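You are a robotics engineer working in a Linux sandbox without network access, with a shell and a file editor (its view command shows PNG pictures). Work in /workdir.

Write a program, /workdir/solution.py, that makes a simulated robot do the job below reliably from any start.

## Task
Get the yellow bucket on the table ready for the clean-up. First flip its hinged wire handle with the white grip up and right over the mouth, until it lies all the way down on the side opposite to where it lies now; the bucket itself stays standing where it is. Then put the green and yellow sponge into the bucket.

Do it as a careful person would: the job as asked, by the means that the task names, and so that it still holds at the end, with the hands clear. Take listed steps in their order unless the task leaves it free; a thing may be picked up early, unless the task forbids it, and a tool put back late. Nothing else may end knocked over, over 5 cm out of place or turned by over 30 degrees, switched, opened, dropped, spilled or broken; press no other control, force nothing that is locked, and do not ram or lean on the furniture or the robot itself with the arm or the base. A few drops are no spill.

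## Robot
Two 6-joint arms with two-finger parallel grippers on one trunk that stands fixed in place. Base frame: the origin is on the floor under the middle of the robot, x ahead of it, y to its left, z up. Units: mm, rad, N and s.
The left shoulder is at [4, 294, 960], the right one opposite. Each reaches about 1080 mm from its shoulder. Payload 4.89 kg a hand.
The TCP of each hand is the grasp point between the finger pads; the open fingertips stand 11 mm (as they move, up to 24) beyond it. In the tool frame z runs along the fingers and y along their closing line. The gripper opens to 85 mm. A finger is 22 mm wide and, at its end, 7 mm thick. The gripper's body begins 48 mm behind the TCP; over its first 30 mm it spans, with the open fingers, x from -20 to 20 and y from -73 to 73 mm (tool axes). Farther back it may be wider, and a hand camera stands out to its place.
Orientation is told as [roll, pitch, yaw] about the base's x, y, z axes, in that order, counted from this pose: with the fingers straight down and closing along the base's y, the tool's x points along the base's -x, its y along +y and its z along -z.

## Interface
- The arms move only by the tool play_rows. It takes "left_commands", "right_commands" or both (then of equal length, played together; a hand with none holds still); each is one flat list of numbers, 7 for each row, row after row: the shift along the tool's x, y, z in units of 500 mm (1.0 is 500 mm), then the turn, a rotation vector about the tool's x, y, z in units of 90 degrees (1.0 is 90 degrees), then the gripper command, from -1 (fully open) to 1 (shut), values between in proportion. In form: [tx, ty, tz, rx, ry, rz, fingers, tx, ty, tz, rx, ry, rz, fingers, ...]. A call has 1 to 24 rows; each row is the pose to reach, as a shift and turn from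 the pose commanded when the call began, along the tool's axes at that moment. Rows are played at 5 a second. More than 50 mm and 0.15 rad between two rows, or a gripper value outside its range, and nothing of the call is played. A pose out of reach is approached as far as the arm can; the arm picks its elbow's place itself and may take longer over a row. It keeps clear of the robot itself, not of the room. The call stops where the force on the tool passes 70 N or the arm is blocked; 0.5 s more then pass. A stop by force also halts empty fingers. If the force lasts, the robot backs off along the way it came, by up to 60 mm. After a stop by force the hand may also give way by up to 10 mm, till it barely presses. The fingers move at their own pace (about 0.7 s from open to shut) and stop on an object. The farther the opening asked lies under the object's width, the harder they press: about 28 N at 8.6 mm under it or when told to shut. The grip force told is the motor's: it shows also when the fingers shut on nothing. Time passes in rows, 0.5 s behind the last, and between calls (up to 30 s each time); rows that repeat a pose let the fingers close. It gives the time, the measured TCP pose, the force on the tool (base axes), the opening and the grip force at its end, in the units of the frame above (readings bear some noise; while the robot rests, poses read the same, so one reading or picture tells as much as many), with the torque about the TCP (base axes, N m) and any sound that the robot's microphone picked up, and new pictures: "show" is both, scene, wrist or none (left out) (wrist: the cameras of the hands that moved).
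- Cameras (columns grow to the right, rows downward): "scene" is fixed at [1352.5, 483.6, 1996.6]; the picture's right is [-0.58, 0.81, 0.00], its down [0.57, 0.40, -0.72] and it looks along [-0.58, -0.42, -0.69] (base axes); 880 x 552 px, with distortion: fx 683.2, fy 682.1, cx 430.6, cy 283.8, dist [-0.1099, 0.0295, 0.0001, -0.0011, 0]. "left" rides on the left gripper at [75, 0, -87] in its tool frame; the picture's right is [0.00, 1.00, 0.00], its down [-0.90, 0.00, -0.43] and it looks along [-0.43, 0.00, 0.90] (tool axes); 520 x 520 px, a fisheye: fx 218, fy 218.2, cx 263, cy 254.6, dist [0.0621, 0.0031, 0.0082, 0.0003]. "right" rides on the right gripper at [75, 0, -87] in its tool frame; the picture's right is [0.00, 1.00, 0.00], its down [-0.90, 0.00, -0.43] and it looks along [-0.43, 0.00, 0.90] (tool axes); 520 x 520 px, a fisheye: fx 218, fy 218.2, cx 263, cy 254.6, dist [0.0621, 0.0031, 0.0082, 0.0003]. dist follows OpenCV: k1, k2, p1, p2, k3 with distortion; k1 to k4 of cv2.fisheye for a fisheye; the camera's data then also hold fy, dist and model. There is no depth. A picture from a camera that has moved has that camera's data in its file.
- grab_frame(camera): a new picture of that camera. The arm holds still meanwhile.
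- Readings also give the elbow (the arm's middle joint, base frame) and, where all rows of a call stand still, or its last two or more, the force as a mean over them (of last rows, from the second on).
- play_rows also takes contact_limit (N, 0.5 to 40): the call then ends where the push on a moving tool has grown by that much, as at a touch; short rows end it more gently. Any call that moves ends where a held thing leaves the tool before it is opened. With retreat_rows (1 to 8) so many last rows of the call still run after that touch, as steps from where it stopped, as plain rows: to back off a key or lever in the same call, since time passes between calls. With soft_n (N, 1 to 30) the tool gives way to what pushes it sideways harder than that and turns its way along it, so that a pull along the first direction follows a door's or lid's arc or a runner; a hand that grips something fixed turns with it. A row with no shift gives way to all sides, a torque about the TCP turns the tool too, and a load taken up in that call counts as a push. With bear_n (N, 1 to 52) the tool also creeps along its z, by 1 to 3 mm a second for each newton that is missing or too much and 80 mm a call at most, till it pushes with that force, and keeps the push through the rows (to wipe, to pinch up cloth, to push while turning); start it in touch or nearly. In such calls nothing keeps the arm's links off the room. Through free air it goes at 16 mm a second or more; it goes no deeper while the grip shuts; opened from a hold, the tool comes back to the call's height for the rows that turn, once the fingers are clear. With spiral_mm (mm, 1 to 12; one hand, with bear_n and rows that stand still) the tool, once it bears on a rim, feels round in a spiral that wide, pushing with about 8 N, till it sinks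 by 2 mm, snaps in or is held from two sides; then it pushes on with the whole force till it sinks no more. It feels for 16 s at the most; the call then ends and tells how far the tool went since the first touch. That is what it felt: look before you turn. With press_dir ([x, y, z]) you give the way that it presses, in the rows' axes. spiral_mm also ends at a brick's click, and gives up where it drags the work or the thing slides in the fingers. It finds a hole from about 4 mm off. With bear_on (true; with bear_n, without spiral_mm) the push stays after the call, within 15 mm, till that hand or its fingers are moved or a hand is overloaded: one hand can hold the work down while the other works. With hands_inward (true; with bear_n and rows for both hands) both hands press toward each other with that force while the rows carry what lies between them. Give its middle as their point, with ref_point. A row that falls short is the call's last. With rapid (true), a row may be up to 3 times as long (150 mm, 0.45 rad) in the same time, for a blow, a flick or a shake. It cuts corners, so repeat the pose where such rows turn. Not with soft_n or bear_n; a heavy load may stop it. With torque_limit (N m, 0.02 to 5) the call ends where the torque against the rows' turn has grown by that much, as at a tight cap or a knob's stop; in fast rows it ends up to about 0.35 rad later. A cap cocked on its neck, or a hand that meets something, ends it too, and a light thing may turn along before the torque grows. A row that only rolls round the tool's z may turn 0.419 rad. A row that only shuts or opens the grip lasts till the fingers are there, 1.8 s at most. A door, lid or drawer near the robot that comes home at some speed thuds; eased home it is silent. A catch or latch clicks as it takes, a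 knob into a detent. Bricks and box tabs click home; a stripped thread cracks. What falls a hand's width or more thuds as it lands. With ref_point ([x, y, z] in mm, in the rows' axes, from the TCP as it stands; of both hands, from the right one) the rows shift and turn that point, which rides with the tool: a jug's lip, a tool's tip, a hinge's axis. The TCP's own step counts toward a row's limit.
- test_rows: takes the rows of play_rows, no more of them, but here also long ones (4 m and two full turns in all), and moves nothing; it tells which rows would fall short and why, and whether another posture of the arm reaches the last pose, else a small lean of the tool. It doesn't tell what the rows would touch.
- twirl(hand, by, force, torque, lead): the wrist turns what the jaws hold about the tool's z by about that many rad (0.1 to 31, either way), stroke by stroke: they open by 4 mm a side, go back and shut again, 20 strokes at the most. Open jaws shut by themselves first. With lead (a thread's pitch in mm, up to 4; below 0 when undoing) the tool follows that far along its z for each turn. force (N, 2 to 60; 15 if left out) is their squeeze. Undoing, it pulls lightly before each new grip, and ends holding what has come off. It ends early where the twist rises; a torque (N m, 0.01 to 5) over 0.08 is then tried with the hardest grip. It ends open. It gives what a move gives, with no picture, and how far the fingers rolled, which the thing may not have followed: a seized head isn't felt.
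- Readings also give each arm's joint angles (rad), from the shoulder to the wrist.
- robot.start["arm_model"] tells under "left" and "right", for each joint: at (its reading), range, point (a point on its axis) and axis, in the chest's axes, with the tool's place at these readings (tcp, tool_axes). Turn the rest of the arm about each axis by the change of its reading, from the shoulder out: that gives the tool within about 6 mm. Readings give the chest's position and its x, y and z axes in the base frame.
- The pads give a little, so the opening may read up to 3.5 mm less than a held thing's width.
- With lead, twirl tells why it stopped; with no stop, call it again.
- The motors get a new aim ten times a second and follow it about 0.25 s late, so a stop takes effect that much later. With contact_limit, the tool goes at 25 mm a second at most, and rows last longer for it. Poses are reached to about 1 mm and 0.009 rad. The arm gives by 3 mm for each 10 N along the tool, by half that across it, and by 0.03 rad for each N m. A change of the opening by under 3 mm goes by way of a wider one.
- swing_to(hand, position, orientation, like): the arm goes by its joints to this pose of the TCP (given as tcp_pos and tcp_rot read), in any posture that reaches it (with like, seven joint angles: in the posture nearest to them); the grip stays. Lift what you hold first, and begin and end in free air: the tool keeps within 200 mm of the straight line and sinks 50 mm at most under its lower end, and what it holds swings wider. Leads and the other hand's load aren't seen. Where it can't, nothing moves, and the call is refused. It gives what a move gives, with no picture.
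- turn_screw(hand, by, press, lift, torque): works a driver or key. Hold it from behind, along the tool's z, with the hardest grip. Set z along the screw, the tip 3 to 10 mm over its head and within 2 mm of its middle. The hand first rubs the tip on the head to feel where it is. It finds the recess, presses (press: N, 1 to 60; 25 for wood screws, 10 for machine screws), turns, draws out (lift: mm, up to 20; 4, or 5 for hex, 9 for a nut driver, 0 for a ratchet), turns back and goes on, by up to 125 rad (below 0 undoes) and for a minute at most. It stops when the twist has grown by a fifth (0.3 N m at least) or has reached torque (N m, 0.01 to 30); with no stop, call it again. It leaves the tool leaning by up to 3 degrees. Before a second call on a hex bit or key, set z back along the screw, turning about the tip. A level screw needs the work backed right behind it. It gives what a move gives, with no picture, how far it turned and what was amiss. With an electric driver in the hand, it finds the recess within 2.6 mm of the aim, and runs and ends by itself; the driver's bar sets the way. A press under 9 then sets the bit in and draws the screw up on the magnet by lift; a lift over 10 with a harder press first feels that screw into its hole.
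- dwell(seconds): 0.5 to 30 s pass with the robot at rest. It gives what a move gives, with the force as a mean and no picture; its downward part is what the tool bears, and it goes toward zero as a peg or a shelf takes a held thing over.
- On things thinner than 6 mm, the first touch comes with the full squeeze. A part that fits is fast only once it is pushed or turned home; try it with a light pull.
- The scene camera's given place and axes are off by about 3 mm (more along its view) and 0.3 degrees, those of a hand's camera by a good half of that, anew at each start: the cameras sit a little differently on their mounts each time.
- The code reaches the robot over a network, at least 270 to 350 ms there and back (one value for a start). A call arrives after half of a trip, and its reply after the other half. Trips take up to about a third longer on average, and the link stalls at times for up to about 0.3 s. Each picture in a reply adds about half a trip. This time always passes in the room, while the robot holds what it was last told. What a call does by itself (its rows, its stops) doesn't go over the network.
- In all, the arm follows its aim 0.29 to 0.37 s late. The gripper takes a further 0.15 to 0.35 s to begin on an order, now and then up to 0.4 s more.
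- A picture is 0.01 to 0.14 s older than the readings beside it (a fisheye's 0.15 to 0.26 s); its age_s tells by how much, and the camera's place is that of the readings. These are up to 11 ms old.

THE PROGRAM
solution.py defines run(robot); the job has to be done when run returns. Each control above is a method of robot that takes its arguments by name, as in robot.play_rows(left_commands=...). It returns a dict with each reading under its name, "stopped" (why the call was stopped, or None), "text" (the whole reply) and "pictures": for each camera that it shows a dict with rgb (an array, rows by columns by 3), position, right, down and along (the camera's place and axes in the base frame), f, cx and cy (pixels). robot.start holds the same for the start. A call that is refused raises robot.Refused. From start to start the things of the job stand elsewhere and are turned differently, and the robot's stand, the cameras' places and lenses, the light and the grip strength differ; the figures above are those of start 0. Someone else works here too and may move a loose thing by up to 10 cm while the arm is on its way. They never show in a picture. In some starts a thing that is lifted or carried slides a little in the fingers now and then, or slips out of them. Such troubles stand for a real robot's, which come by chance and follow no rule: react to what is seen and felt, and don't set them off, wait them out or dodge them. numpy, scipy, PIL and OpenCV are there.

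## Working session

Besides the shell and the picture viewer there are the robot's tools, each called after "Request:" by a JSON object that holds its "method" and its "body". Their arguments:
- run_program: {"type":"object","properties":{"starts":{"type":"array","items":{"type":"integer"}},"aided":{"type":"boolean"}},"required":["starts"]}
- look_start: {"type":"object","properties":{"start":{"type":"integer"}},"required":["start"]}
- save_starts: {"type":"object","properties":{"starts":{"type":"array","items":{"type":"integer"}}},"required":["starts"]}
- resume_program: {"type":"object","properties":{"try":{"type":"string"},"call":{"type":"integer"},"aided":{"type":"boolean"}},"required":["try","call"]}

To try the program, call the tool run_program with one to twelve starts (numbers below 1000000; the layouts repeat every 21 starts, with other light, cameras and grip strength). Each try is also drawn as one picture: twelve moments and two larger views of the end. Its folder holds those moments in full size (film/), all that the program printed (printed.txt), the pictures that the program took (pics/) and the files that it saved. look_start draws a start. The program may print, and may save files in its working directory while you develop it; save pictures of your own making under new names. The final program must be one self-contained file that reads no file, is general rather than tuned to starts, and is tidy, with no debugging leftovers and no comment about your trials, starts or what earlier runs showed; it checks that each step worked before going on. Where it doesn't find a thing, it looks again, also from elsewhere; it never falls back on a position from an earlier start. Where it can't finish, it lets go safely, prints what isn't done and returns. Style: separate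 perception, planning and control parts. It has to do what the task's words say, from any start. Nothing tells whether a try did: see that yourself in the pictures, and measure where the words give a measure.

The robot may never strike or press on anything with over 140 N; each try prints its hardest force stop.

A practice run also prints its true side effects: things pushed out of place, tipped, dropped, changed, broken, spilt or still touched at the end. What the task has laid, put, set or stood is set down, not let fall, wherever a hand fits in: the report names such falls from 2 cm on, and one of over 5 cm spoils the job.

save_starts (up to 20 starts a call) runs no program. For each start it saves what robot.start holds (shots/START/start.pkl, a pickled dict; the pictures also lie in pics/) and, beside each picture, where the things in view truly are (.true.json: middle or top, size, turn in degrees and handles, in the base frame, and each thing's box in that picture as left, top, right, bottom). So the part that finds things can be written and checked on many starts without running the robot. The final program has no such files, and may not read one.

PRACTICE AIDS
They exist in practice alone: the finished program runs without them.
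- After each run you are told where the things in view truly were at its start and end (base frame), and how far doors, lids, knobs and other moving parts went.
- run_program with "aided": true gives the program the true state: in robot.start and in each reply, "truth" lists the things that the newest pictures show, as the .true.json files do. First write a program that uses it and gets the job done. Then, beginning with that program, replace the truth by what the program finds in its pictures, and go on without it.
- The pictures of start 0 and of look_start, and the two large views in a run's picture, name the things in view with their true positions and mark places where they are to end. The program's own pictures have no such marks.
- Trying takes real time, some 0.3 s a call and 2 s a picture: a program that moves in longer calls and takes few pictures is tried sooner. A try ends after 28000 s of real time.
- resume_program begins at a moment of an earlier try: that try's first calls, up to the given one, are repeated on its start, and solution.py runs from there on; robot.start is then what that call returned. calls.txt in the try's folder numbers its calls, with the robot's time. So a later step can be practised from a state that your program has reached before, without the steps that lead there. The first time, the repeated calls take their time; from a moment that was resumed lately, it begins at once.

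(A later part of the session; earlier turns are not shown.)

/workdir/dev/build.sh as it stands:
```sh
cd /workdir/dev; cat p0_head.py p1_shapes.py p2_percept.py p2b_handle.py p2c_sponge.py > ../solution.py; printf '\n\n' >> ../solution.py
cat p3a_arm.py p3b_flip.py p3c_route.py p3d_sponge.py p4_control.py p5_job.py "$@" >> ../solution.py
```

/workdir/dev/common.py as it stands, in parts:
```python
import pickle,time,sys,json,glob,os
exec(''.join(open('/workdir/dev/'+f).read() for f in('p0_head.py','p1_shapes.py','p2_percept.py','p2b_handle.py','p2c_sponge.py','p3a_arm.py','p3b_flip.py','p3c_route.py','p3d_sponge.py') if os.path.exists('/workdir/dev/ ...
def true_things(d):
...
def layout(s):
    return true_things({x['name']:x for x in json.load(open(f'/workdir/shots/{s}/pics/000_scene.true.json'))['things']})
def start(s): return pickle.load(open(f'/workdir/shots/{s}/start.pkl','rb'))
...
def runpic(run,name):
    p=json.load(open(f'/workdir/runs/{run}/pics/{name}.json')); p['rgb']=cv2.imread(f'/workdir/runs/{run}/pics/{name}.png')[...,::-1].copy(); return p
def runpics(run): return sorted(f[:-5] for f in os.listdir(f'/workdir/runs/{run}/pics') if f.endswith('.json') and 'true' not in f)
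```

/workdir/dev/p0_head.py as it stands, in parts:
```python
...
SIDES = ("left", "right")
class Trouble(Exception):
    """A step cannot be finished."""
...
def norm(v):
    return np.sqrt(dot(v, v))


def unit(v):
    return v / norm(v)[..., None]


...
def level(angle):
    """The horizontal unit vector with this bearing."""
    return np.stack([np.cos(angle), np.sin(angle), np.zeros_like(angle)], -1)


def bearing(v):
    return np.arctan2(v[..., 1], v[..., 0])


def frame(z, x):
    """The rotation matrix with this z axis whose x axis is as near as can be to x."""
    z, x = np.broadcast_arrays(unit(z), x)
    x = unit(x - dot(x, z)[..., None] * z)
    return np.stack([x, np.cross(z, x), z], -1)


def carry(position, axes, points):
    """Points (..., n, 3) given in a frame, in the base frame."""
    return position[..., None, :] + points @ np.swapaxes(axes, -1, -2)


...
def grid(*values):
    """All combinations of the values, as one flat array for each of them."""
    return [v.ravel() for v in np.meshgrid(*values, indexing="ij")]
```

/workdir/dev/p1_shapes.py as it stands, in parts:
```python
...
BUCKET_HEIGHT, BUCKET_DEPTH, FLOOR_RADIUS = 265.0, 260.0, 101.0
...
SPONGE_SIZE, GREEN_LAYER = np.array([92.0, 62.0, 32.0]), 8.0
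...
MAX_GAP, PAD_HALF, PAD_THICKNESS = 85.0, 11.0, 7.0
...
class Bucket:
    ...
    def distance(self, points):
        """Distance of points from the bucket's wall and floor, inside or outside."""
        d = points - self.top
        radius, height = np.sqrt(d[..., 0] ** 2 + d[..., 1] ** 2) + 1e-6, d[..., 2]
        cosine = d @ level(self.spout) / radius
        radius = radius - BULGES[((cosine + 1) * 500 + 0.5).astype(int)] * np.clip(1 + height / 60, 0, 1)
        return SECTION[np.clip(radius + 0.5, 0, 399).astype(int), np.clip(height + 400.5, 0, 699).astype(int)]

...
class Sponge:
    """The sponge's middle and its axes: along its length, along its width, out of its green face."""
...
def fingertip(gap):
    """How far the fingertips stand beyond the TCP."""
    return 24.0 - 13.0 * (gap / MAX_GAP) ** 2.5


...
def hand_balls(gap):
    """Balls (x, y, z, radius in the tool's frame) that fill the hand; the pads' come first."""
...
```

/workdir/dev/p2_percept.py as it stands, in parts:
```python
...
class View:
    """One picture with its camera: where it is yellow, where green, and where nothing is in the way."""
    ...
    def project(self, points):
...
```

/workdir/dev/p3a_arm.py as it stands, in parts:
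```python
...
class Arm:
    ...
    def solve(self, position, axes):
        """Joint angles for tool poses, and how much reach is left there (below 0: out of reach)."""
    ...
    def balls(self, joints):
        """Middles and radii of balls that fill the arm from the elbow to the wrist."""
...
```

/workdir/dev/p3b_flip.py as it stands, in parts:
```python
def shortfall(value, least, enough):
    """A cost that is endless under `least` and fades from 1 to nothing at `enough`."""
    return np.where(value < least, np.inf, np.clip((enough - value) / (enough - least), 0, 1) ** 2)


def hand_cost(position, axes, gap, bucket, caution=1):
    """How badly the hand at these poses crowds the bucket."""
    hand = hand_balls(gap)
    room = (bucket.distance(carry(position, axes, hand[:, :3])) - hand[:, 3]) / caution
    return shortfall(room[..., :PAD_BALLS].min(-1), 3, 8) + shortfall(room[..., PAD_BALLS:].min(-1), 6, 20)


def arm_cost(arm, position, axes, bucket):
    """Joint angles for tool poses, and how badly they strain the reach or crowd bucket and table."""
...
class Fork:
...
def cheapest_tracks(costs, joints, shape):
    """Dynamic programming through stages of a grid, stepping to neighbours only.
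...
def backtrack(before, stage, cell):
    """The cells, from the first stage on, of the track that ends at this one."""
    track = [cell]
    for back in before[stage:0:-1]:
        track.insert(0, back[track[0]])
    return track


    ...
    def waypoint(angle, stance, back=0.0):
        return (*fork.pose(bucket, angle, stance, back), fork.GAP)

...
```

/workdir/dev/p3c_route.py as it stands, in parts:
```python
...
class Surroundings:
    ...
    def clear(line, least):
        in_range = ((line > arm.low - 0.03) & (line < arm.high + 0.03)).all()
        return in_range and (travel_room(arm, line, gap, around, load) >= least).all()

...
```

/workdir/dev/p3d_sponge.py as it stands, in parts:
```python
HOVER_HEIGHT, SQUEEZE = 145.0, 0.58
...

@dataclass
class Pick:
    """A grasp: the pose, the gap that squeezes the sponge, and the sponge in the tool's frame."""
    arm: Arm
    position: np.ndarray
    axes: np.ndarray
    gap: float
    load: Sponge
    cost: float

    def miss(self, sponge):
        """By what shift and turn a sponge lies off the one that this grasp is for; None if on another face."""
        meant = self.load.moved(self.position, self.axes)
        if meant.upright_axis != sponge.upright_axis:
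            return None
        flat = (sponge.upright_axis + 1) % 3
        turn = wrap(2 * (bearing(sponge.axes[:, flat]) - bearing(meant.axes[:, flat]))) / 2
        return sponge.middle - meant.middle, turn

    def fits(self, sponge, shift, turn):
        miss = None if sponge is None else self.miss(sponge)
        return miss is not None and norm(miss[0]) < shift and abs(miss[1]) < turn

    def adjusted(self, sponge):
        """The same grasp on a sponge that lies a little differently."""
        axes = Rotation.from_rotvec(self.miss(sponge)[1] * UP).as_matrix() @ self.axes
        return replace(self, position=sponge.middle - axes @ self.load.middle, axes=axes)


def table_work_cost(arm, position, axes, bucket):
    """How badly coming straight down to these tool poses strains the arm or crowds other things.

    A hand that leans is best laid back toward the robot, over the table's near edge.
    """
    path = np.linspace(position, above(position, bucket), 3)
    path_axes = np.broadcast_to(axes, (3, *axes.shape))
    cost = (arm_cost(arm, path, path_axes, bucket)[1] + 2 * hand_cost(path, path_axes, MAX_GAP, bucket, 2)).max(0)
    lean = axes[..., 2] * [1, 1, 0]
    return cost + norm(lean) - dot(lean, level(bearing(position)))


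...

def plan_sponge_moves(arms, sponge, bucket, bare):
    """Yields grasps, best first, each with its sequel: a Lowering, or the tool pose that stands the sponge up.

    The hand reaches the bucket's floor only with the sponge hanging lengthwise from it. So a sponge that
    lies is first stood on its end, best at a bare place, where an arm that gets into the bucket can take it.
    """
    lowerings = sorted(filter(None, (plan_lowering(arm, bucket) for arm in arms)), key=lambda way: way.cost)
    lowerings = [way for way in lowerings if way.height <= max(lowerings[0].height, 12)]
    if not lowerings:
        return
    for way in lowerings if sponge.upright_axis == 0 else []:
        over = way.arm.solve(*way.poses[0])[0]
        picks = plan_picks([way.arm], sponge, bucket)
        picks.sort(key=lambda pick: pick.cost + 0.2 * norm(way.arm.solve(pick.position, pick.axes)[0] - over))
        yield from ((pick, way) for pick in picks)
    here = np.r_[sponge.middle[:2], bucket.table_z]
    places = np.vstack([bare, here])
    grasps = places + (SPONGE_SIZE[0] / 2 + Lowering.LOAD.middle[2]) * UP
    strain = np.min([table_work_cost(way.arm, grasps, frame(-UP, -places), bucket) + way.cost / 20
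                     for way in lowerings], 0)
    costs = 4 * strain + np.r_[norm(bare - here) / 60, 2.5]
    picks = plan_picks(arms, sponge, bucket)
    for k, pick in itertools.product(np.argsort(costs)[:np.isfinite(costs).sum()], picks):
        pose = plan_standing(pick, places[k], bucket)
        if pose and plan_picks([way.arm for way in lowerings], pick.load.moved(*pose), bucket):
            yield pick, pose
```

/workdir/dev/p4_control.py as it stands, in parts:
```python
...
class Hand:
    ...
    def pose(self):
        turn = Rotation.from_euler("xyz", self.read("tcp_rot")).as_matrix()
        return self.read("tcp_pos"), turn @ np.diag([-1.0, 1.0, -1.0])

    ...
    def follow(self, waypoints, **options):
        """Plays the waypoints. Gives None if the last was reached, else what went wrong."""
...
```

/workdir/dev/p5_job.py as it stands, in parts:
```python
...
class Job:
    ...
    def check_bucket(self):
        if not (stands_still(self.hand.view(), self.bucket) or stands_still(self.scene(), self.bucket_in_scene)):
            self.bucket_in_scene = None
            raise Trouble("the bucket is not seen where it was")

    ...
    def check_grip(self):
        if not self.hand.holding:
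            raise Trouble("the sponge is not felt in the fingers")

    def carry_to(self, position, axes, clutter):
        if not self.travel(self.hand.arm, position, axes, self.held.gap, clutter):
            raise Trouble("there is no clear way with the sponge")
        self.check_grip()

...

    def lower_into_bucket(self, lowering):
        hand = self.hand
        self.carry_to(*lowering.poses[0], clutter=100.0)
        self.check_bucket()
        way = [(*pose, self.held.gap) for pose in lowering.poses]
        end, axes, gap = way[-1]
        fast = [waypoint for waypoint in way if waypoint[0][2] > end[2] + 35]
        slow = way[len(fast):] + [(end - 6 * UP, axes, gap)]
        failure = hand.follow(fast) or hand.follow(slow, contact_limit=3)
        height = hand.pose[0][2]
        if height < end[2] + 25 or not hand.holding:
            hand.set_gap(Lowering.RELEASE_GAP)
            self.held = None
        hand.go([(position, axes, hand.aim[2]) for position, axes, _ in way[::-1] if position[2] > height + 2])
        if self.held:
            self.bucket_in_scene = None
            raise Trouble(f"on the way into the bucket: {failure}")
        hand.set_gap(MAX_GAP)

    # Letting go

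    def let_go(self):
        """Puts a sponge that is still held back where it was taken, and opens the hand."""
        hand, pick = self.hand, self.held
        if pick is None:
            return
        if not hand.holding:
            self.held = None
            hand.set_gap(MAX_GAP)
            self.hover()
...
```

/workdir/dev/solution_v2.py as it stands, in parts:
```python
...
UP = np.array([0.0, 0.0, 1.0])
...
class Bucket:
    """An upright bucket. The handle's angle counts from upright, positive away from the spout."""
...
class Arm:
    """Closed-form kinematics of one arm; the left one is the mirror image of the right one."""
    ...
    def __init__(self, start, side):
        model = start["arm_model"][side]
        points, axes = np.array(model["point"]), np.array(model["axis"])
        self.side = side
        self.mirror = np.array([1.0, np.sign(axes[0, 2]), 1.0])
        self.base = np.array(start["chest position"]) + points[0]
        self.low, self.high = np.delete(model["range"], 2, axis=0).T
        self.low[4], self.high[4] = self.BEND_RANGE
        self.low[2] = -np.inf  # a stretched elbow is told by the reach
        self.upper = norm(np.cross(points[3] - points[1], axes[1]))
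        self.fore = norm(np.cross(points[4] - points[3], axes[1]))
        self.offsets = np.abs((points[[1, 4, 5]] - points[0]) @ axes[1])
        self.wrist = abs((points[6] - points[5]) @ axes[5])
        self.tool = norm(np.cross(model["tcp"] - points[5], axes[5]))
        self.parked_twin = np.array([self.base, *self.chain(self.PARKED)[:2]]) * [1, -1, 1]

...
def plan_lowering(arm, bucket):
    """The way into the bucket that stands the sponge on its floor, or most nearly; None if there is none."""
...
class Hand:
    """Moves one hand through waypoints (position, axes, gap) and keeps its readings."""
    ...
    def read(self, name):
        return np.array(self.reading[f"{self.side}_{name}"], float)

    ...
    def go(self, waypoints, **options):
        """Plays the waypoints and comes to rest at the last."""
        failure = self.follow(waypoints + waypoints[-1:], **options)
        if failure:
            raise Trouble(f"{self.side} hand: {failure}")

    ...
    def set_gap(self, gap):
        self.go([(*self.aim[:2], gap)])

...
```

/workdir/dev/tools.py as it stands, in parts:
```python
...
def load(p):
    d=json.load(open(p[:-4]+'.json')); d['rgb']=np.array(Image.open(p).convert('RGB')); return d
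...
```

Request:
{"method": "run_program", "body": {"starts": [77777,31415,271828,904211,55001,660123,12345,480017]}}

```text
start 77777: the program ran to its end; ended at 138 s after 59 calls; force stops 0; side effects: none; picture: runs/028_start77777/film.png
truly, at the start (base frame, mm): bucket handle middle [845.0, -315.0, 1018.0], turned to 93.0 degrees (shut 93.0, open -93.0); sponge middle [552.0, 173.0, 796.0]; bucket middle [938.0, -221.0, 912.0], turned -45.0 degrees
truly, at the end (base frame, mm): bucket handle middle [1033.0, -128.0, 1018.0], turned to -93.0 degrees (shut 93.0, open -93.0); sponge middle [917.0, -235.0, 831.0]; bucket middle [939.0, -222.0, 912.0], turned -45.0 degrees
truly, parts that move: bucket handle turns from 93 (shut) to -93 (open) degrees: 93 at the start, -93 to 93 on the way, -93 at the end
Done: flipping the handle.
Done: putting the sponge in.

start 31415: the program ran to its end; ended at 173 s after 75 calls; force stops 0; side effects: none; picture: runs/028_start31415/film.png
truly, at the start (base frame, mm): bucket handle middle [780.0, -52.0, 1018.0], turned to 93.0 degrees (shut 93.0, open -93.0); sponge middle [605.0, 175.0, 796.0]; bucket middle [905.0, -96.0, 912.0], turned -109.0 degrees
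truly, at the end (base frame, mm): bucket handle middle [1031.0, -139.0, 1018.0], turned to -93.0 degrees (shut 93.0, open -93.0); sponge middle [886.0, -115.0, 832.0]; bucket middle [906.0, -96.0, 912.0], turned -109.0 degrees
truly, parts that move: bucket handle turns from 93 (shut) to -93 (open) degrees: 93 at the start, -93 to 93 on the way, -93 at the end
Setback: the handle is not to be seen.
Done: flipping the handle.
Done: putting the sponge in.

start 271828: the program ran to its end; ended at 149 s after 63 calls; force stops 0; side effects: none; picture: runs/028_start271828/film.png
truly, at the start (base frame, mm): bucket handle middle [773.0, -171.0, 1018.0], turned to 93.0 degrees (shut 93.0, open -93.0); sponge middle [560.0, 317.0, 796.0]; bucket middle [839.0, -56.0, 912.0], turned -30.0 degrees
truly, at the end (base frame, mm): bucket handle middle [905.0, 59.0, 1018.0], turned to -93.0 degrees (shut 93.0, open -93.0); sponge middle [807.0, -78.0, 831.0]; bucket middle [839.0, -56.0, 912.0], turned -30.0 degrees
truly, parts that move: bucket handle turns from 93 (shut) to -93 (open) degrees: 93 at the start, -93 to 93 on the way, -93 at the end
Done: flipping the handle.
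Done: putting the sponge in.

start 904211: the program ran to its end; ended at 168 s after 67 calls; force stops 0; side effects: none; picture: runs/028_start904211/film.png
truly, at the start (base frame, mm): bucket handle middle [845.0, -315.0, 1018.0], turned to 93.0 degrees (shut 93.0, open -93.0); sponge middle [552.0, 173.0, 796.0]; bucket middle [938.0, -221.0, 912.0], turned -45.0 degrees
truly, at the end (base frame, mm): bucket handle middle [1032.0, -128.0, 1018.0], turned to -93.0 degrees (shut 93.0, open -93.0); sponge middle [916.0, -236.0, 831.0]; bucket middle [938.0, -222.0, 912.0], turned -45.0 degrees
truly, parts that move: bucket handle turns from 93 (shut) to -93 (open) degrees: 93 at the start, -93 to 93 on the way, -93 at the end
Done: flipping the handle.
Done: putting the sponge in.

start 55001: the program ran to its end; ended at 172 s after 70 calls; force stops 0; side effects: none; picture: runs/028_start55001/film.png
truly, at the start (base frame, mm): bucket handle middle [909.0, 0.0, 1018.0], turned to 93.0 degrees (shut 93.0, open -93.0); sponge middle [396.0, 277.0, 796.0]; bucket middle [876.0, -128.0, 912.0], turned 166.0 degrees
truly, at the end (base frame, mm): bucket handle middle [844.0, -257.0, 1018.0], turned to -93.0 degrees (shut 93.0, open -93.0); sponge middle [882.0, -148.0, 831.0]; bucket middle [877.0, -128.0, 912.0], turned 166.0 degrees
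truly, parts that move: bucket handle turns from 93 (shut) to -93 (open) degrees: 93 at the start, -93 to 93 on the way, -93 at the end
Done: flipping the handle.
Done: putting the sponge in.

start 660123: the program ran to its end; ended at 146 s after 60 calls; force stops 0; side effects: none; picture: runs/028_start660123/film.png
truly, at the start (base frame, mm): bucket handle middle [1031.0, -46.0, 1018.0], turned to 93.0 degrees (shut 93.0, open -93.0); sponge middle [578.0, 87.0, 796.0]; bucket middle [931.0, -134.0, 912.0], turned 131.0 degrees
truly, at the end (base frame, mm): bucket handle middle [832.0, -221.0, 1018.0], turned to -93.0 degrees (shut 93.0, open -93.0); sponge middle [917.0, -146.0, 831.0]; bucket middle [931.0, -134.0, 912.0], turned 131.0 degrees
truly, parts that move: bucket handle turns from 93 (shut) to -93 (open) degrees: 93 at the start, -93 to 93 on the way, -93 at the end
Done: flipping the handle.
Done: putting the sponge in.

start 12345: the program ran to its end; ended at 172 s after 67 calls; force stops 0; side effects: none; picture: runs/028_start12345/film.png
truly, at the start (base frame, mm): bucket handle middle [1009.0, -120.0, 1018.0], turned to 93.0 degrees (shut 93.0, open -93.0); sponge middle [660.0, 111.0, 796.0]; bucket middle [909.0, -33.0, 912.0], turned 49.0 degrees
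truly, at the end (base frame, mm): bucket handle middle [808.0, 54.0, 1018.0], turned to -93.0 degrees (shut 93.0, open -93.0); sponge middle [903.0, -49.0, 831.0]; bucket middle [909.0, -33.0, 912.0], turned 49.0 degrees
truly, parts that move: bucket handle turns from 93 (shut) to -93 (open) degrees: 93 at the start, -93 to 93 on the way, -93 at the end
Done: flipping the handle.
Done: putting the sponge in.

start 480017: the program ran to its end; ended at 186 s after 77 calls; force stops 0; side effects: sponge was dropped, not set down; sponge was let fall 30 cm into its place; picture: runs/028_start480017/film.png
truly, at the start (base frame, mm): bucket handle middle [780.0, -52.0, 1018.0], turned to 93.0 degrees (shut 93.0, open -93.0); sponge middle [605.0, 175.0, 796.0]; bucket middle [905.0, -96.0, 912.0], turned -109.0 degrees
truly, at the end (base frame, mm): bucket handle middle [1030.0, -140.0, 1018.0], turned to -93.0 degrees (shut 93.0, open -93.0); sponge middle [926.0, -98.0, 800.0]; bucket middle [905.0, -96.0, 912.0], turned -109.0 degrees
truly, parts that move: bucket handle turns from 93 (shut) to -93 (open) degrees: 93 at the start, -93 to 93 on the way, -93 at the end
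Setback: the handle is not to be seen.
Done: flipping the handle.
   73 play 178.2 [('r', 48.0, 0.1, [881.7, -99.2, 1189.2], [0.6, 0.6, 0.2])] ['heard: thud']
Done: putting the sponge in.
```

```bash
cd /workdir; ls runs/028_start480017 runs/028_start480017/film; tail -14 runs/028_start480017/log.txt | cut -c1-230; echo; tail -12 runs/028_start31415/log.txt | cut -c1-230; ls runs/028_start480017/pics | tail -12
```

```text
runs/028_start480017:
calls.txt
film
film.png
log.txt
pics
printed.txt
solution.py

runs/028_start480017/film:
00_0s.png
01_17s.png
02_20s.png
03_44s.png
04_61s.png
05_67s.png
06_83s.png
07_87s.png
08_111s.png
09_143s.png
10_159s.png
11_186s.png
64 play 153.8 [('r', 85.3, 0.0, [619.5, 175.1, 876.4], [0.2, -0.4, 0.3])] []
65 grab None [('l', None, None, None, None), ('r', None, None, None, None)] ['taken']
66 play 157.5 [('r', 19.9, 6.9, [619.4, 175.1, 876.0], [0.3, 0.3, 0.7])] []
67 play 159.3 [('r', 19.9, 6.3, [619.2, 174.8, 927.8], [0.2, 0.4, -0.3])] []
68 play 164.6 [('r', 19.9, 6.3, [881.0, -97.7, 1189.3], [-0.6, -0.1, -0.6])] []
69 grab None [('l', None, None, None, None), ('r', None, None, None, None)] ['taken']
70 play 168.2 [('r', 19.9, 6.5, [909.2, -105.3, 925.8], [-0.2, -0.5, 0.2])] []
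71 play 172.0 [('r', 19.9, 6.6, [886.0, -110.5, 876.8], [0.1, 0.6, 2.9])] []
72 play 174.0 [('r', 48.0, 0.1, [885.9, -110.6, 875.0], [0.5, 0.1, 0.4])] []
73 play 178.2 [('r', 48.0, 0.1, [881.7, -99.2, 1189.2], [0.6, 0.6, 0.2])] ['heard: thud']
74 play 180.2 [('r', 85.1, 0.0, [881.7, -99.4, 1189.0], [0.2, 0.3, -0.2])] []
75 grab None [('l', None, None, None, None), ('r', None, None, None, None)] ['taken']
76 grab None [('l', None, None, None, None), ('r', None, None, None, None)] ['taken']
77 play 185.9 [('r', 85.1, 0.2, [384.2, -396.7, 1408.0], [-0.5, -0.2, -0.1])] []

64 play 145.8 [('r', 20.7, 6.4, [611.2, 180.2, 874.1], [0.8, 0.0, 1.4])] []
65 play 147.5 [('r', 20.7, 5.9, [612.2, 179.1, 924.7], [0.6, 0.2, 0.9])] []
66 play 152.6 [('r', 20.7, 6.6, [883.2, -110.1, 1187.2], [0.1, -0.3, -0.7])] []
67 grab None [('l', None, None, None, None), ('r', None, None, None, None)] ['taken']
68 play 156.0 [('r', 20.7, 5.7, [908.4, -104.3, 924.9], [-1.0, 0.7, 0.1])] []
69 play 159.7 [('r', 20.7, 7.1, [884.4, -110.4, 875.5], [-0.6, 0.0, 2.6])] []
70 play 161.6 [('r', 48.1, 0.1, [884.4, -110.7, 874.6], [0.1, -0.3, -1.0])] []
71 play 165.7 [('r', 48.1, 0.1, [882.6, -110.8, 1188.4], [0.2, 0.2, 0.1])] []
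72 play 167.5 [('r', 84.8, 0.2, [882.7, -110.7, 1188.2], [-0.4, -1.0, 0.2])] []
73 grab None [('l', None, None, None, None), ('r', None, None, None, None)] ['taken']
74 grab None [('l', None, None, None, None), ('r', None, None, None, None)] ['taken']
75 play 172.9 [('r', 84.8, 0.1, [385.6, -397.2, 1411.0], [-0.3, -0.2, 0.8])] []
074_left.json
074_left.png
078_right.json
078_right.png
082_right.json
082_right.png
087_right.json
087_right.png
095_right.json
095_right.png
096_right.json
096_right.png
```

View /workdir/runs/028_start480017/film.png

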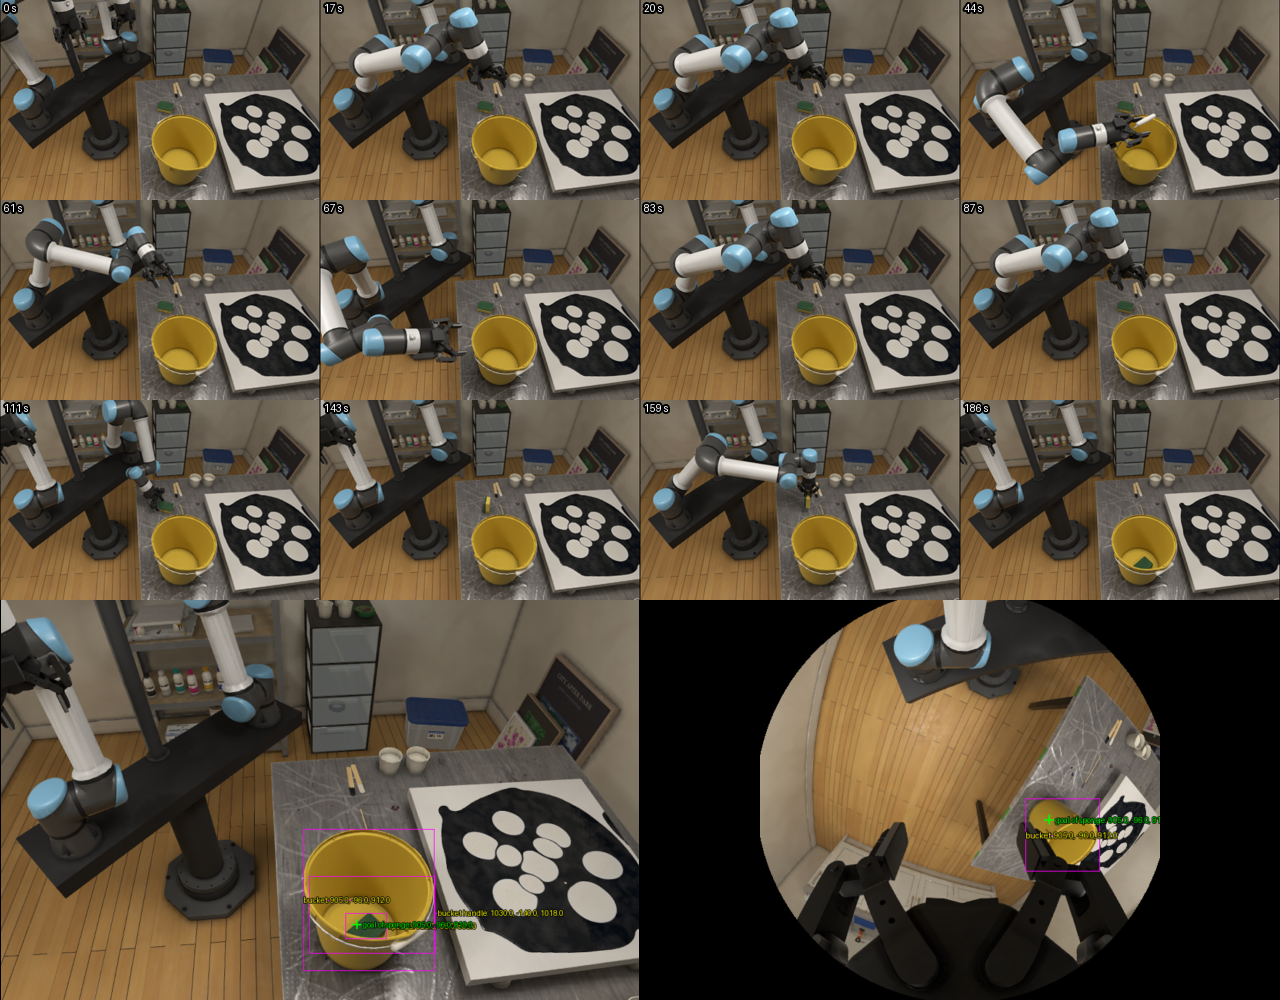

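```bash
cd /workdir; cat > dev/x1.py <<'E'


def run(robot):
    ims = []
    side = "right"
    def shot(t):
        im = robot.grab_frame(camera=side)["pictures"][side]["rgb"][120:420, 110:410].copy()
        cv2.putText(im, t, (4, 18), 0, 0.6, (255, 0, 255), 2); ims.append(im)
    def rows(dz, gap, n=3):
        r = robot.play_rows(right_commands=sum([[0, 0, -dz * min(1, (k + 1) / (n - 1)) / 500, 0, 0, 0, 1 - 2 * gap / 85] for k in range(n)], []))
        print(dz, gap, r["right_tcp_pos"], r["right_finger_gap"], r["right_finger_force"], r["right_force"], [l for l in r["text"].splitlines() if "heard" in l])
    shot("held")
    rows(0, 48); shot("open")
    for k in range(4):
        rows(20, 48); shot(f"up {20*k+20}")
    cv2.imwrite("steps.png", cv2.resize(np.vstack([np.hstack(ims[:3]), np.hstack(ims[3:])]), None, fx=1.5, fy=1.5)[..., ::-1])
E
sh dev/build.sh x1.py
```

```text
(no output)
```

Request:
{"method": "resume_program", "body": {"try": "028_start480017", "call": 71}}

```text
start 480017: the program ran to its end; ended at 181 s after 11 calls; force stops 0; side effects: none; picture: runs/029_start480017/film.png
truly, at the start (base frame, mm): bucket handle middle [780.0, -52.0, 1018.0], turned to 93.0 degrees (shut 93.0, open -93.0); sponge middle [605.0, 175.0, 796.0]; bucket middle [905.0, -96.0, 912.0], turned -109.0 degrees
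truly, at the end (base frame, mm): bucket handle middle [1030.0, -141.0, 1018.0], turned to -93.0 degrees (shut 93.0, open -93.0); sponge middle [890.0, -110.0, 831.0]; bucket middle [905.0, -96.0, 912.0], turned -110.0 degrees; cup of red pearl paint middle [1201.0, -217.0, 816.0], turned -165.0 degrees; bamboo swirl stick middle [735.0, 199.0, 782.0], turned -42.0 degrees; upturned small cup middle [1254.0, 25.0, 810.0], turned 25.0 degrees
truly, parts that move: bucket handle turns from 93 (shut) to -93 (open) degrees: 93 at the start, -93 to 93 on the way, -93 at the end
0 48 [884.4, -113.4, 873.7] 48.4 0.1 [0.2, -0.4, 0.5] []
20 48 [884.5, -113.3, 894.1] 48.4 0.0 [0.1, -0.5, 0.4] []
20 48 [884.5, -113.3, 914.8] 48.4 0.0 [-0.9, 0.6, -0.1] []
20 48 [884.5, -113.4, 934.5] 48.4 0.0 [0.1, -0.2, -0.1] []
20 48 [884.5, -113.3, 955.1] 48.4 0.1 [0.6, 0.1, 0.1] []
```

View /workdir/runs/029_start480017/steps.png

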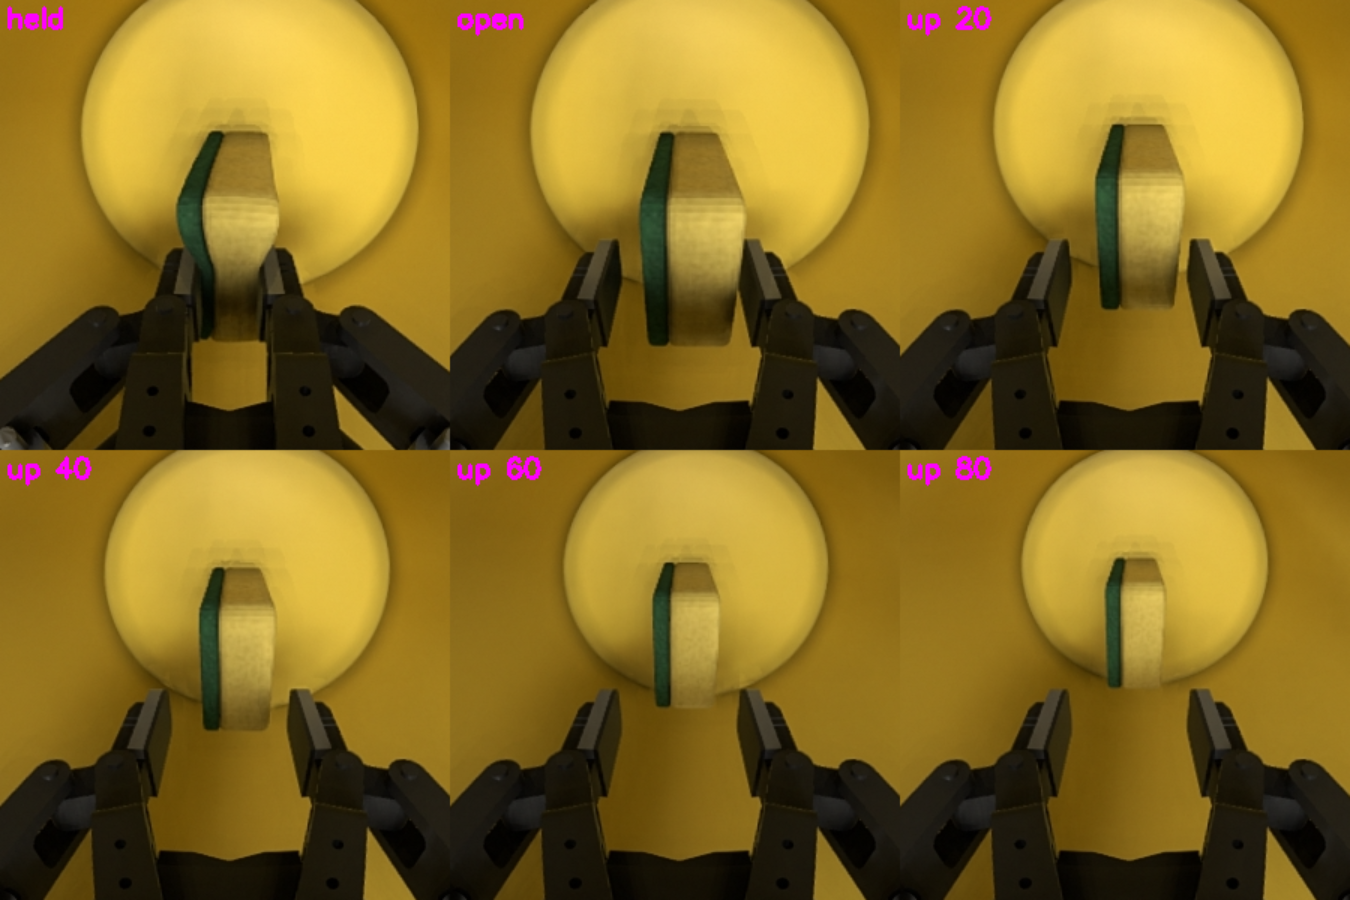

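```bash
cd /workdir; cat > solution.py <<'E'
def run(robot):
    print("\n".join(l for l in robot.start["text"].splitlines() if not l.startswith(("left", "chest"))))
E
```

```text
(no output)
```

Request:
{"method": "resume_program", "body": {"try": "028_start480017", "call": 73}}

```text
start 480017: the program ran to its end; ended at 175 s after 0 calls; force stops 0; side effects: none; picture: runs/030_start480017/film.png
truly, at the start (base frame, mm): bucket handle middle [780.0, -52.0, 1018.0], turned to 93.0 degrees (shut 93.0, open -93.0); sponge middle [605.0, 175.0, 796.0]; bucket middle [905.0, -96.0, 912.0], turned -109.0 degrees
truly, at the end (base frame, mm): bucket handle middle [1030.0, -141.0, 1018.0], turned to -93.0 degrees (shut 93.0, open -93.0); sponge middle [890.0, -111.0, 831.0]; bucket middle [905.0, -96.0, 912.0], turned -110.0 degrees
truly, parts that move: bucket handle turns from 93 (shut) to -93 (open) degrees: 93 at the start, -93 to 93 on the way, -93 at the end
clock: 175.3
right_tcp_pos: [882.9, -102.1, 1187.7]
right_tcp_rot: [0.466, 0.252, -1.813]
right_force: [1.3, 0.7, -0.5]
right_torque: [0.04, 0.01, 0.01]
right_finger_gap: 48.4
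right_finger_force: 0.0
right_joint angles: [0.216, 0.71, 0.0, 0.693, 1.93, 1.569, 2.091]
right_elbow: [328.9, -351.4, 1279.4]
right joints allow a turn about the tool's z of: [0.873, -5.061]
```

```bash
cd /workdir; cat > dev/x2.py <<'E'


def run(robot):
    rng = np.random.default_rng(1)
    arm = Arm(pickled_start(), "right")
    hand = Hand.__new__(Hand); hand.robot, hand.side, hand.arm, hand.reading = robot, "right", arm, robot.start
    hand.aim = (*hand.pose, 18.56)
    p0, a0 = hand.pose
    way = plan_lowering(arm, Bucket(np.array([905., -96, 1045]), np.radians(-19))).poses
    shift = p0 - way[-1][0]; shift[2] = 0
    print([(np.round(p - way[-1][0]).tolist(), round(float(np.degrees(np.arccos(-a[2, 2]))))) for p, a in way[::-1]], Rotation.from_matrix(a0.T @ way[-1][1]).magnitude())
    ims = []
    def shot(t):
        im = robot.grab_frame(camera="right")["pictures"]["right"]["rgb"][130:390, 130:390].copy()
        cv2.putText(im, t, (4, 18), 0, 0.6, (255, 0, 255), 2); ims.append(im)
    for k in range(12):
        hand.set_gap(48.0)
        if k < 12: shot(f"{k} open")
        hand.go([(p + shift, a, 48.0) for p, a in way[::-1] if 2 < p[2] - p0[2] < 80])
        shot(f"{k} up")
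        hand.go([(p0 + 50 * UP, a0, 66.0), (p0, a0, 66.0)])
        hand.set_gap(18.56)
        print(k, hand.read("finger_gap"), hand.read("finger_force"))
        if not hand.holding: break
        hand.go([(p0 + 15 * UP, a0, 18.56)])
        hand.go([(p0 - rng.uniform(0, 1.5) * UP, a0, 18.56)])
    ims += [ims[0] * 0] * (-len(ims) % 6)
    cv2.imwrite("steps.png", np.vstack([np.hstack(ims[i:i + 6]) for i in range(0, len(ims), 6)])[..., ::-1])


def pickled_start():
    return START
E
python - <<'E'
import pickle
s=pickle.load(open('/workdir/shots/20/start.pkl','rb'))
import json,numpy as np
d={'arm_model':s['arm_model'],'chest position':s['chest position']}
open('/workdir/dev/x2.py','a').write('\n\nSTART = '+repr(json.loads(json.dumps(d,default=lambda o:np.asarray(o).tolist())))+'\n')
E
sh dev/build.sh x2.py; python -c "import solution"; diff <(sed -n '/def lower_into/,/# Letting go/p' dev/solution_v1.py) <(sed -n '/def lower_into/,/# Letting go/p' dev/solution_v2.py)
```

```text
3,4d2
<         hand.shift(HOVER * UP)
<         self.check_grip()
```

Request:
{"method": "resume_program", "body": {"try": "028_start480017", "call": 71}}

```text
start 480017: the program ran to its end; ended at 180 s after 6 calls; force stops 0; side effects: sponge is still touched; picture: runs/031_start480017/film.png
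truly, at the start (base frame, mm): bucket handle middle [780.0, -52.0, 1018.0], turned to 93.0 degrees (shut 93.0, open -93.0); sponge middle [605.0, 175.0, 796.0]; bucket middle [905.0, -96.0, 912.0], turned -109.0 degrees
truly, at the end (base frame, mm): bucket handle middle [1030.0, -141.0, 1018.0], turned to -93.0 degrees (shut 93.0, open -93.0); sponge middle [898.0, -125.0, 823.0]; bucket middle [905.0, -96.0, 912.0], turned -110.0 degrees; cup of red pearl paint middle [1201.0, -217.0, 816.0], turned -165.0 degrees; bamboo swirl stick middle [735.0, 199.0, 782.0], turned -42.0 degrees; upturned small cup middle [1254.0, 25.0, 810.0], turned 25.0 degrees
truly, parts that move: bucket handle turns from 93 (shut) to -93 (open) degrees: 93 at the start, -93 to 93 on the way, -93 at the end
[([0.0, 0.0, 0.0], 0), ([12.0, 3.0, 8.0], 6), ([12.0, 3.0, 14.0], 6), ([12.0, 3.0, 21.0], 6), ([21.0, 17.0, 32.0], 12), ([23.0, 5.0, 44.0], 12), ([26.0, -7.0, 59.0], 12), ([12.0, 3.0, 79.0], 12), ([21.0, 17.0, 104.0], 18), ([9.0, 14.0, 134.0], 18), ([-3.0, 12.0, 169.0], 18), ([-14.0, 9.0, 204.0], 18), ([-23.0, -5.0, 239.0], 18), ([-14.0, 9.0, 274.0], 24), ([-3.0, 12.0, 307.0], 30)] 0.0040573654565838
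0 18.7 1.6
```

View /workdir/runs/031_start480017/steps.png

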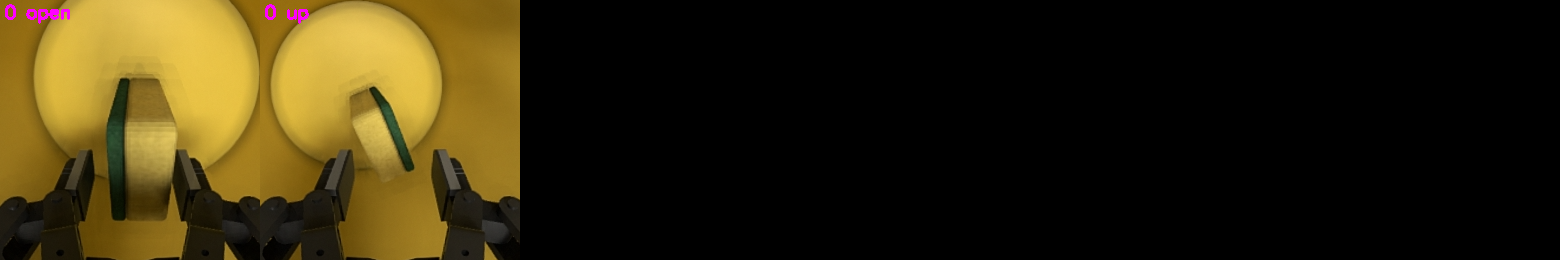

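```bash
cd /workdir/dev; python - <<'E'
s=open('p3d_sponge.py').read()
a=s.index('@dataclass\nclass Lowering'); b=s.index('def plan_sponge_moves')
new='''@dataclass
class Lowering:
    """Tool poses from over the bucket's mouth down to where the sponge is let go, and its height there.

    The last step is straight down, so that the opened fingers can leave the sponge without brushing it.
    """
    arm: Arm
    poses: list
    height: float
    cost: float

    RELEASE_GAP, LAST_STEP = 66.0, 40.0
    LOAD = Sponge((SPONGE_SIZE[0] / 2 - 2 * PAD_HALF + fingertip(SQUEEZE * SPONGE_SIZE[2])) * UP, np.eye(3)[[1, 2, 0]])


def plan_lowering(arm, bucket):
    """The way into the bucket that stands the sponge on its floor, or most nearly; None if there is none."""
    end_heights = np.array([40, 28, 18, 11, 5, 0])
    heights = np.r_[305:99:-34, end_heights + Lowering.LAST_STEP]
    options = (np.radians(np.arange(-12, 61, 6)), np.arange(-96, 49, 12.0), np.arange(-24, 25, 12.0))
    pitch, forward, sideways = grid(*options)
    d = bucket.top - arm.base
    ahead = level(bearing(d) - arm.mirror[1] * np.arcsin(arm.offsets[2] / np.hypot(d[0], d[1])))
    place = np.outer(forward, ahead) + np.outer(sideways, np.cross(UP, ahead))
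    ways = []
    for roll in np.radians([0, -60, 60, -120, 120, -160, 160]):
        axes = frame(np.outer(np.sin(pitch), ahead) - np.outer(np.cos(pitch), UP), -ahead)
        axes = axes @ Rotation.from_rotvec(roll * UP).as_matrix()
        corners = carry(place, axes, Lowering.LOAD.corners())
        on_floor = bucket.top + place - np.outer(BUCKET_DEPTH + corners[..., 2].min(-1), UP)
        spread = np.hypot(corners[..., 0], corners[..., 1]).max(-1)
        tipping = abs((axes @ Lowering.LOAD.axes)[:, 2, 1:]) @ (SPONGE_SIZE[0] / SPONGE_SIZE[1:])

        def joints_and_cost(height):
            position = on_floor + height * UP
            joints, cost = arm_cost(arm, position, axes, bucket)
            gap = Lowering.RELEASE_GAP if height <= end_heights[0] + Lowering.LAST_STEP else SPONGE_SIZE[2]
            cost += hand_cost(position, axes, gap, bucket, 1.5)
            return joints, cost + shortfall(FLOOR_RADIUS + height / 15 - spread, 8, 30)

        joints, costs = zip(*map(joints_and_cost, heights))
        totals, before = cheapest_tracks([c / 3 for c in costs], joints, [len(o) for o in options])
        for stage, end in enumerate(end_heights, len(heights) - len(end_heights)):
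            total = totals[stage] + 1.5 * joints_and_cost(end)[1] + end / 4 + 4 * tipping ** 2
            if np.isfinite(total.min()):
                track = backtrack(before, stage, total.argmin())
                stops = [*zip(heights, track), (end, track[-1])]
                ways.append(Lowering(arm, [(on_floor[c] + h * UP, axes[c]) for h, c in stops], end, total.min()))
    return min(ways, key=lambda way: way.cost, default=None)


'''
open('p3d_sponge.py','w').write(s[:a]+new+s[b:])
E
cat > t_low.py <<'E'
from common import *
for s in range(21):
    b,sp=layout(s); st=start(s); out=[]
    t=time.time()
    for side in SIDES:
        arm=Arm(st,side); w=plan_lowering(arm,b)
        if w:
            p,a=w.poses[-1]; h=hand_balls(Lowering.RELEASE_GAP)
            room=min((b.distance(carry(q,r,h[:,:3]))-h[:,3]).min() for q,r in w.poses[-2:])
            h=hand_balls(19.); room2=min((b.distance(carry(q,r,h[:,:3]))-h[:,3]).min() for q,r in w.poses)
            m,rad=arm.balls(np.array([arm.solve(*q)[0] for q in w.poses]))
            out.append(f"{side[0]} h={w.height} c={w.cost:.1f} tilt={np.degrees(np.arccos(-a[2,2])):.0f} roll={np.degrees(arm.solve(p,a)[0][5]):.0f} room={room:.0f}/{room2:.0f}/{(b.distance(m)-rad).min():.0f} reach={arm.solve(p,a)[1]:.0f}")
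    print(s,b.top[:2],' | '.join(out),f"{time.time()-t:.1f}s")
E
python t_low.py
```

```text
0 [ 838. -136.] l h=0 c=5.1 tilt=12 roll=-161 room=11/11/8 reach=32 | r h=0 c=0.4 tilt=6 roll=159 room=34/34/32 reach=79 2.1s
1 [ 902. -121.] l h=40 c=18.6 tilt=24 roll=-161 room=10/10/28 reach=15 | r h=0 c=0.8 tilt=0 roll=119 room=26/28/22 reach=42 2.0s
2 [ 876. -128.] l h=11 c=10.6 tilt=18 roll=-161 room=16/16/9 reach=15 | r h=0 c=0.5 tilt=0 roll=160 room=29/29/22 reach=67 1.8s
3 [864. -68.] l h=0 c=3.8 tilt=6 roll=-161 room=9/9/17 reach=34 | r h=0 c=0.6 tilt=0 roll=160 room=29/29/21 reach=56 1.9s
4 [839. -56.] l h=0 c=1.8 tilt=6 roll=160 room=19/19/15 reach=48 | r h=0 c=0.5 tilt=6 roll=159 room=34/34/32 reach=48 2.0s
5 [ 809. -143.] l h=0 c=3.4 tilt=6 roll=-161 room=18/21/15 reach=25 | r h=0 c=0.5 tilt=6 roll=-1 room=27/27/26 reach=85 2.2s
6 [711. -68.] l h=0 c=0.4 tilt=6 roll=159 room=34/34/32 reach=94 | r h=0 c=0.4 tilt=6 roll=159 room=34/34/32 reach=166 2.2s
7 [ 904. -273.] r h=0 c=0.5 tilt=6 roll=159 room=34/33/31 reach=51 2.4s
8 [ 860. -193.] l h=40 c=21.1 tilt=30 roll=-160 room=9/9/16 reach=16 | r h=0 c=0.4 tilt=6 roll=159 room=34/34/30 reach=76 2.4s
9 [ 931. -134.] r h=0 c=1.8 tilt=6 roll=160 room=19/19/15 reach=44 2.4s
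10 [ 893. -113.] l h=28 c=15.0 tilt=24 roll=-161 room=21/12/14 reach=18 | r h=0 c=0.6 tilt=0 roll=160 room=29/29/22 reach=47 2.5s
11 [ 991. -157.] r h=0 c=6.5 tilt=12 roll=-161 room=11/11/8 reach=20 2.3s
12 [752.  37.] l h=0 c=0.4 tilt=6 roll=159 room=34/34/32 reach=116 | r h=0 c=0.4 tilt=6 roll=159 room=34/34/32 reach=78 2.3s
13 [ 845. -135.] l h=0 c=5.7 tilt=12 roll=-161 room=11/11/9 reach=27 | r h=0 c=0.4 tilt=6 roll=159 room=34/34/32 reach=72 2.4s
14 [ 938. -221.] r h=0 c=1.2 tilt=0 roll=119 room=26/28/22 reach=36 2.5s
15 [1025. -240.] r h=11 c=10.5 tilt=18 roll=-161 room=16/16/9 reach=17 2.5s
16 [ 910. -113.] l h=28 c=19.8 tilt=24 roll=119 room=10/10/15 reach=15 | r h=0 c=1.4 tilt=0 roll=160 room=17/17/22 reach=42 2.5s
17 [850.  28.] l h=0 c=0.6 tilt=0 roll=160 room=29/29/22 reach=52 | r h=0 c=1.6 tilt=0 roll=-160 room=17/17/22 reach=38 2.6s
18 [909. -33.] l h=0 c=5.9 tilt=12 roll=-161 room=11/11/8 reach=25 | r h=0 c=2.9 tilt=6 roll=-161 room=18/21/15 reach=29 2.6s
19 [829. -33.] l h=0 c=0.8 tilt=0 roll=119 room=26/28/22 reach=44 | r h=0 c=0.5 tilt=0 roll=118 room=29/30/23 reach=53 2.7s
20 [905. -96.] l h=28 c=15.2 tilt=24 roll=-161 room=21/12/14 reach=16 | r h=0 c=1.4 tilt=0 roll=-160 room=17/17/22 reach=41 2.5s
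```

```bash
cd /workdir/dev; python - <<'E'
s=open('p5_job.py').read()
a=s.index('    def lower_into_bucket'); b=s.index('    # Letting go')
new='''    def lower_into_bucket(self, lowering):
        hand, gap = self.hand, self.held.gap
        self.carry_to(*lowering.poses[0], clutter=100.0)
        self.check_bucket()
        *way, end = [(*pose, gap) for pose in lowering.poses]
        try:
            hand.go(way[1:])
            self.check_grip()
            self.leave_on_floor(*end)
        finally:
            hand.go([waypoint for waypoint in way[:0:-1] if waypoint[0][2] > hand.aim[0][2] + 2] + way[:1])
        hand.set_gap(MAX_GAP)

    def leave_on_floor(self, position, axes, gap):
        """Sets the sponge down, rises off it, and shuts the fingers again to feel that it has stayed."""
        hand = self.hand
        for _ in range(3):
            hand.follow([(position - 6 * UP, axes, gap)], contact_limit=3)
            if hand.pose[0][2] > position[2] + 20:
                raise Trouble("the hand is stopped above the bucket's floor")
            hand.set_gap(Lowering.RELEASE_GAP)
            hand.shift(Lowering.LAST_STEP * UP)
            hand.set_gap(gap)
            if not hand.holding:
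                self.held = None
                return
        raise Trouble("the sponge clings to the fingers")

'''
open('p5_job.py','w').write(s[:a]+new+s[b:])
E
cat > t_in.py <<'E'
from common import *
import re
# all views that show the bucket's floor from above, with the true bucket
out=[]
for run in sorted(os.listdir('/workdir/runs')):
    if not run[:3] in ('018','019','020','021','027','028'): continue
    s=int(run.split('start')[1]); b,_=layout(s%21)
    for n in runpics(run):
        p=runpic(run,n); v=View(p)
        floor=b.top-BUCKET_DEPTH*UP
        sight=unit(v.eye-floor); at=floor+sight*BUCKET_DEPTH/max(sight[2],.05)
        if norm(at-b.top)<110 and v.fisheye and v.clear[tuple(np.clip(v.project(floor)[::-1].astype(int),0,519))]:
            out.append((run,n))
pickle.dump(out,open('/workdir/data/floorviews.pkl','wb')); print(len(out))
E
ls ../runs | cut -c1-3 | uniq -c | tr '\n' ' '; python t_in.py
```

```text
      1 003       1 004       1 005       1 006       1 007       1 008       1 009       1 010       1 011       2 012       2 013       2 014       7 015      12 016       8 017       9 018       6 019      12 020       6 021       1 022       1 023       1 024       1 025       1 026       1 027       8 028       1 029       1 030       1 031 331
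```

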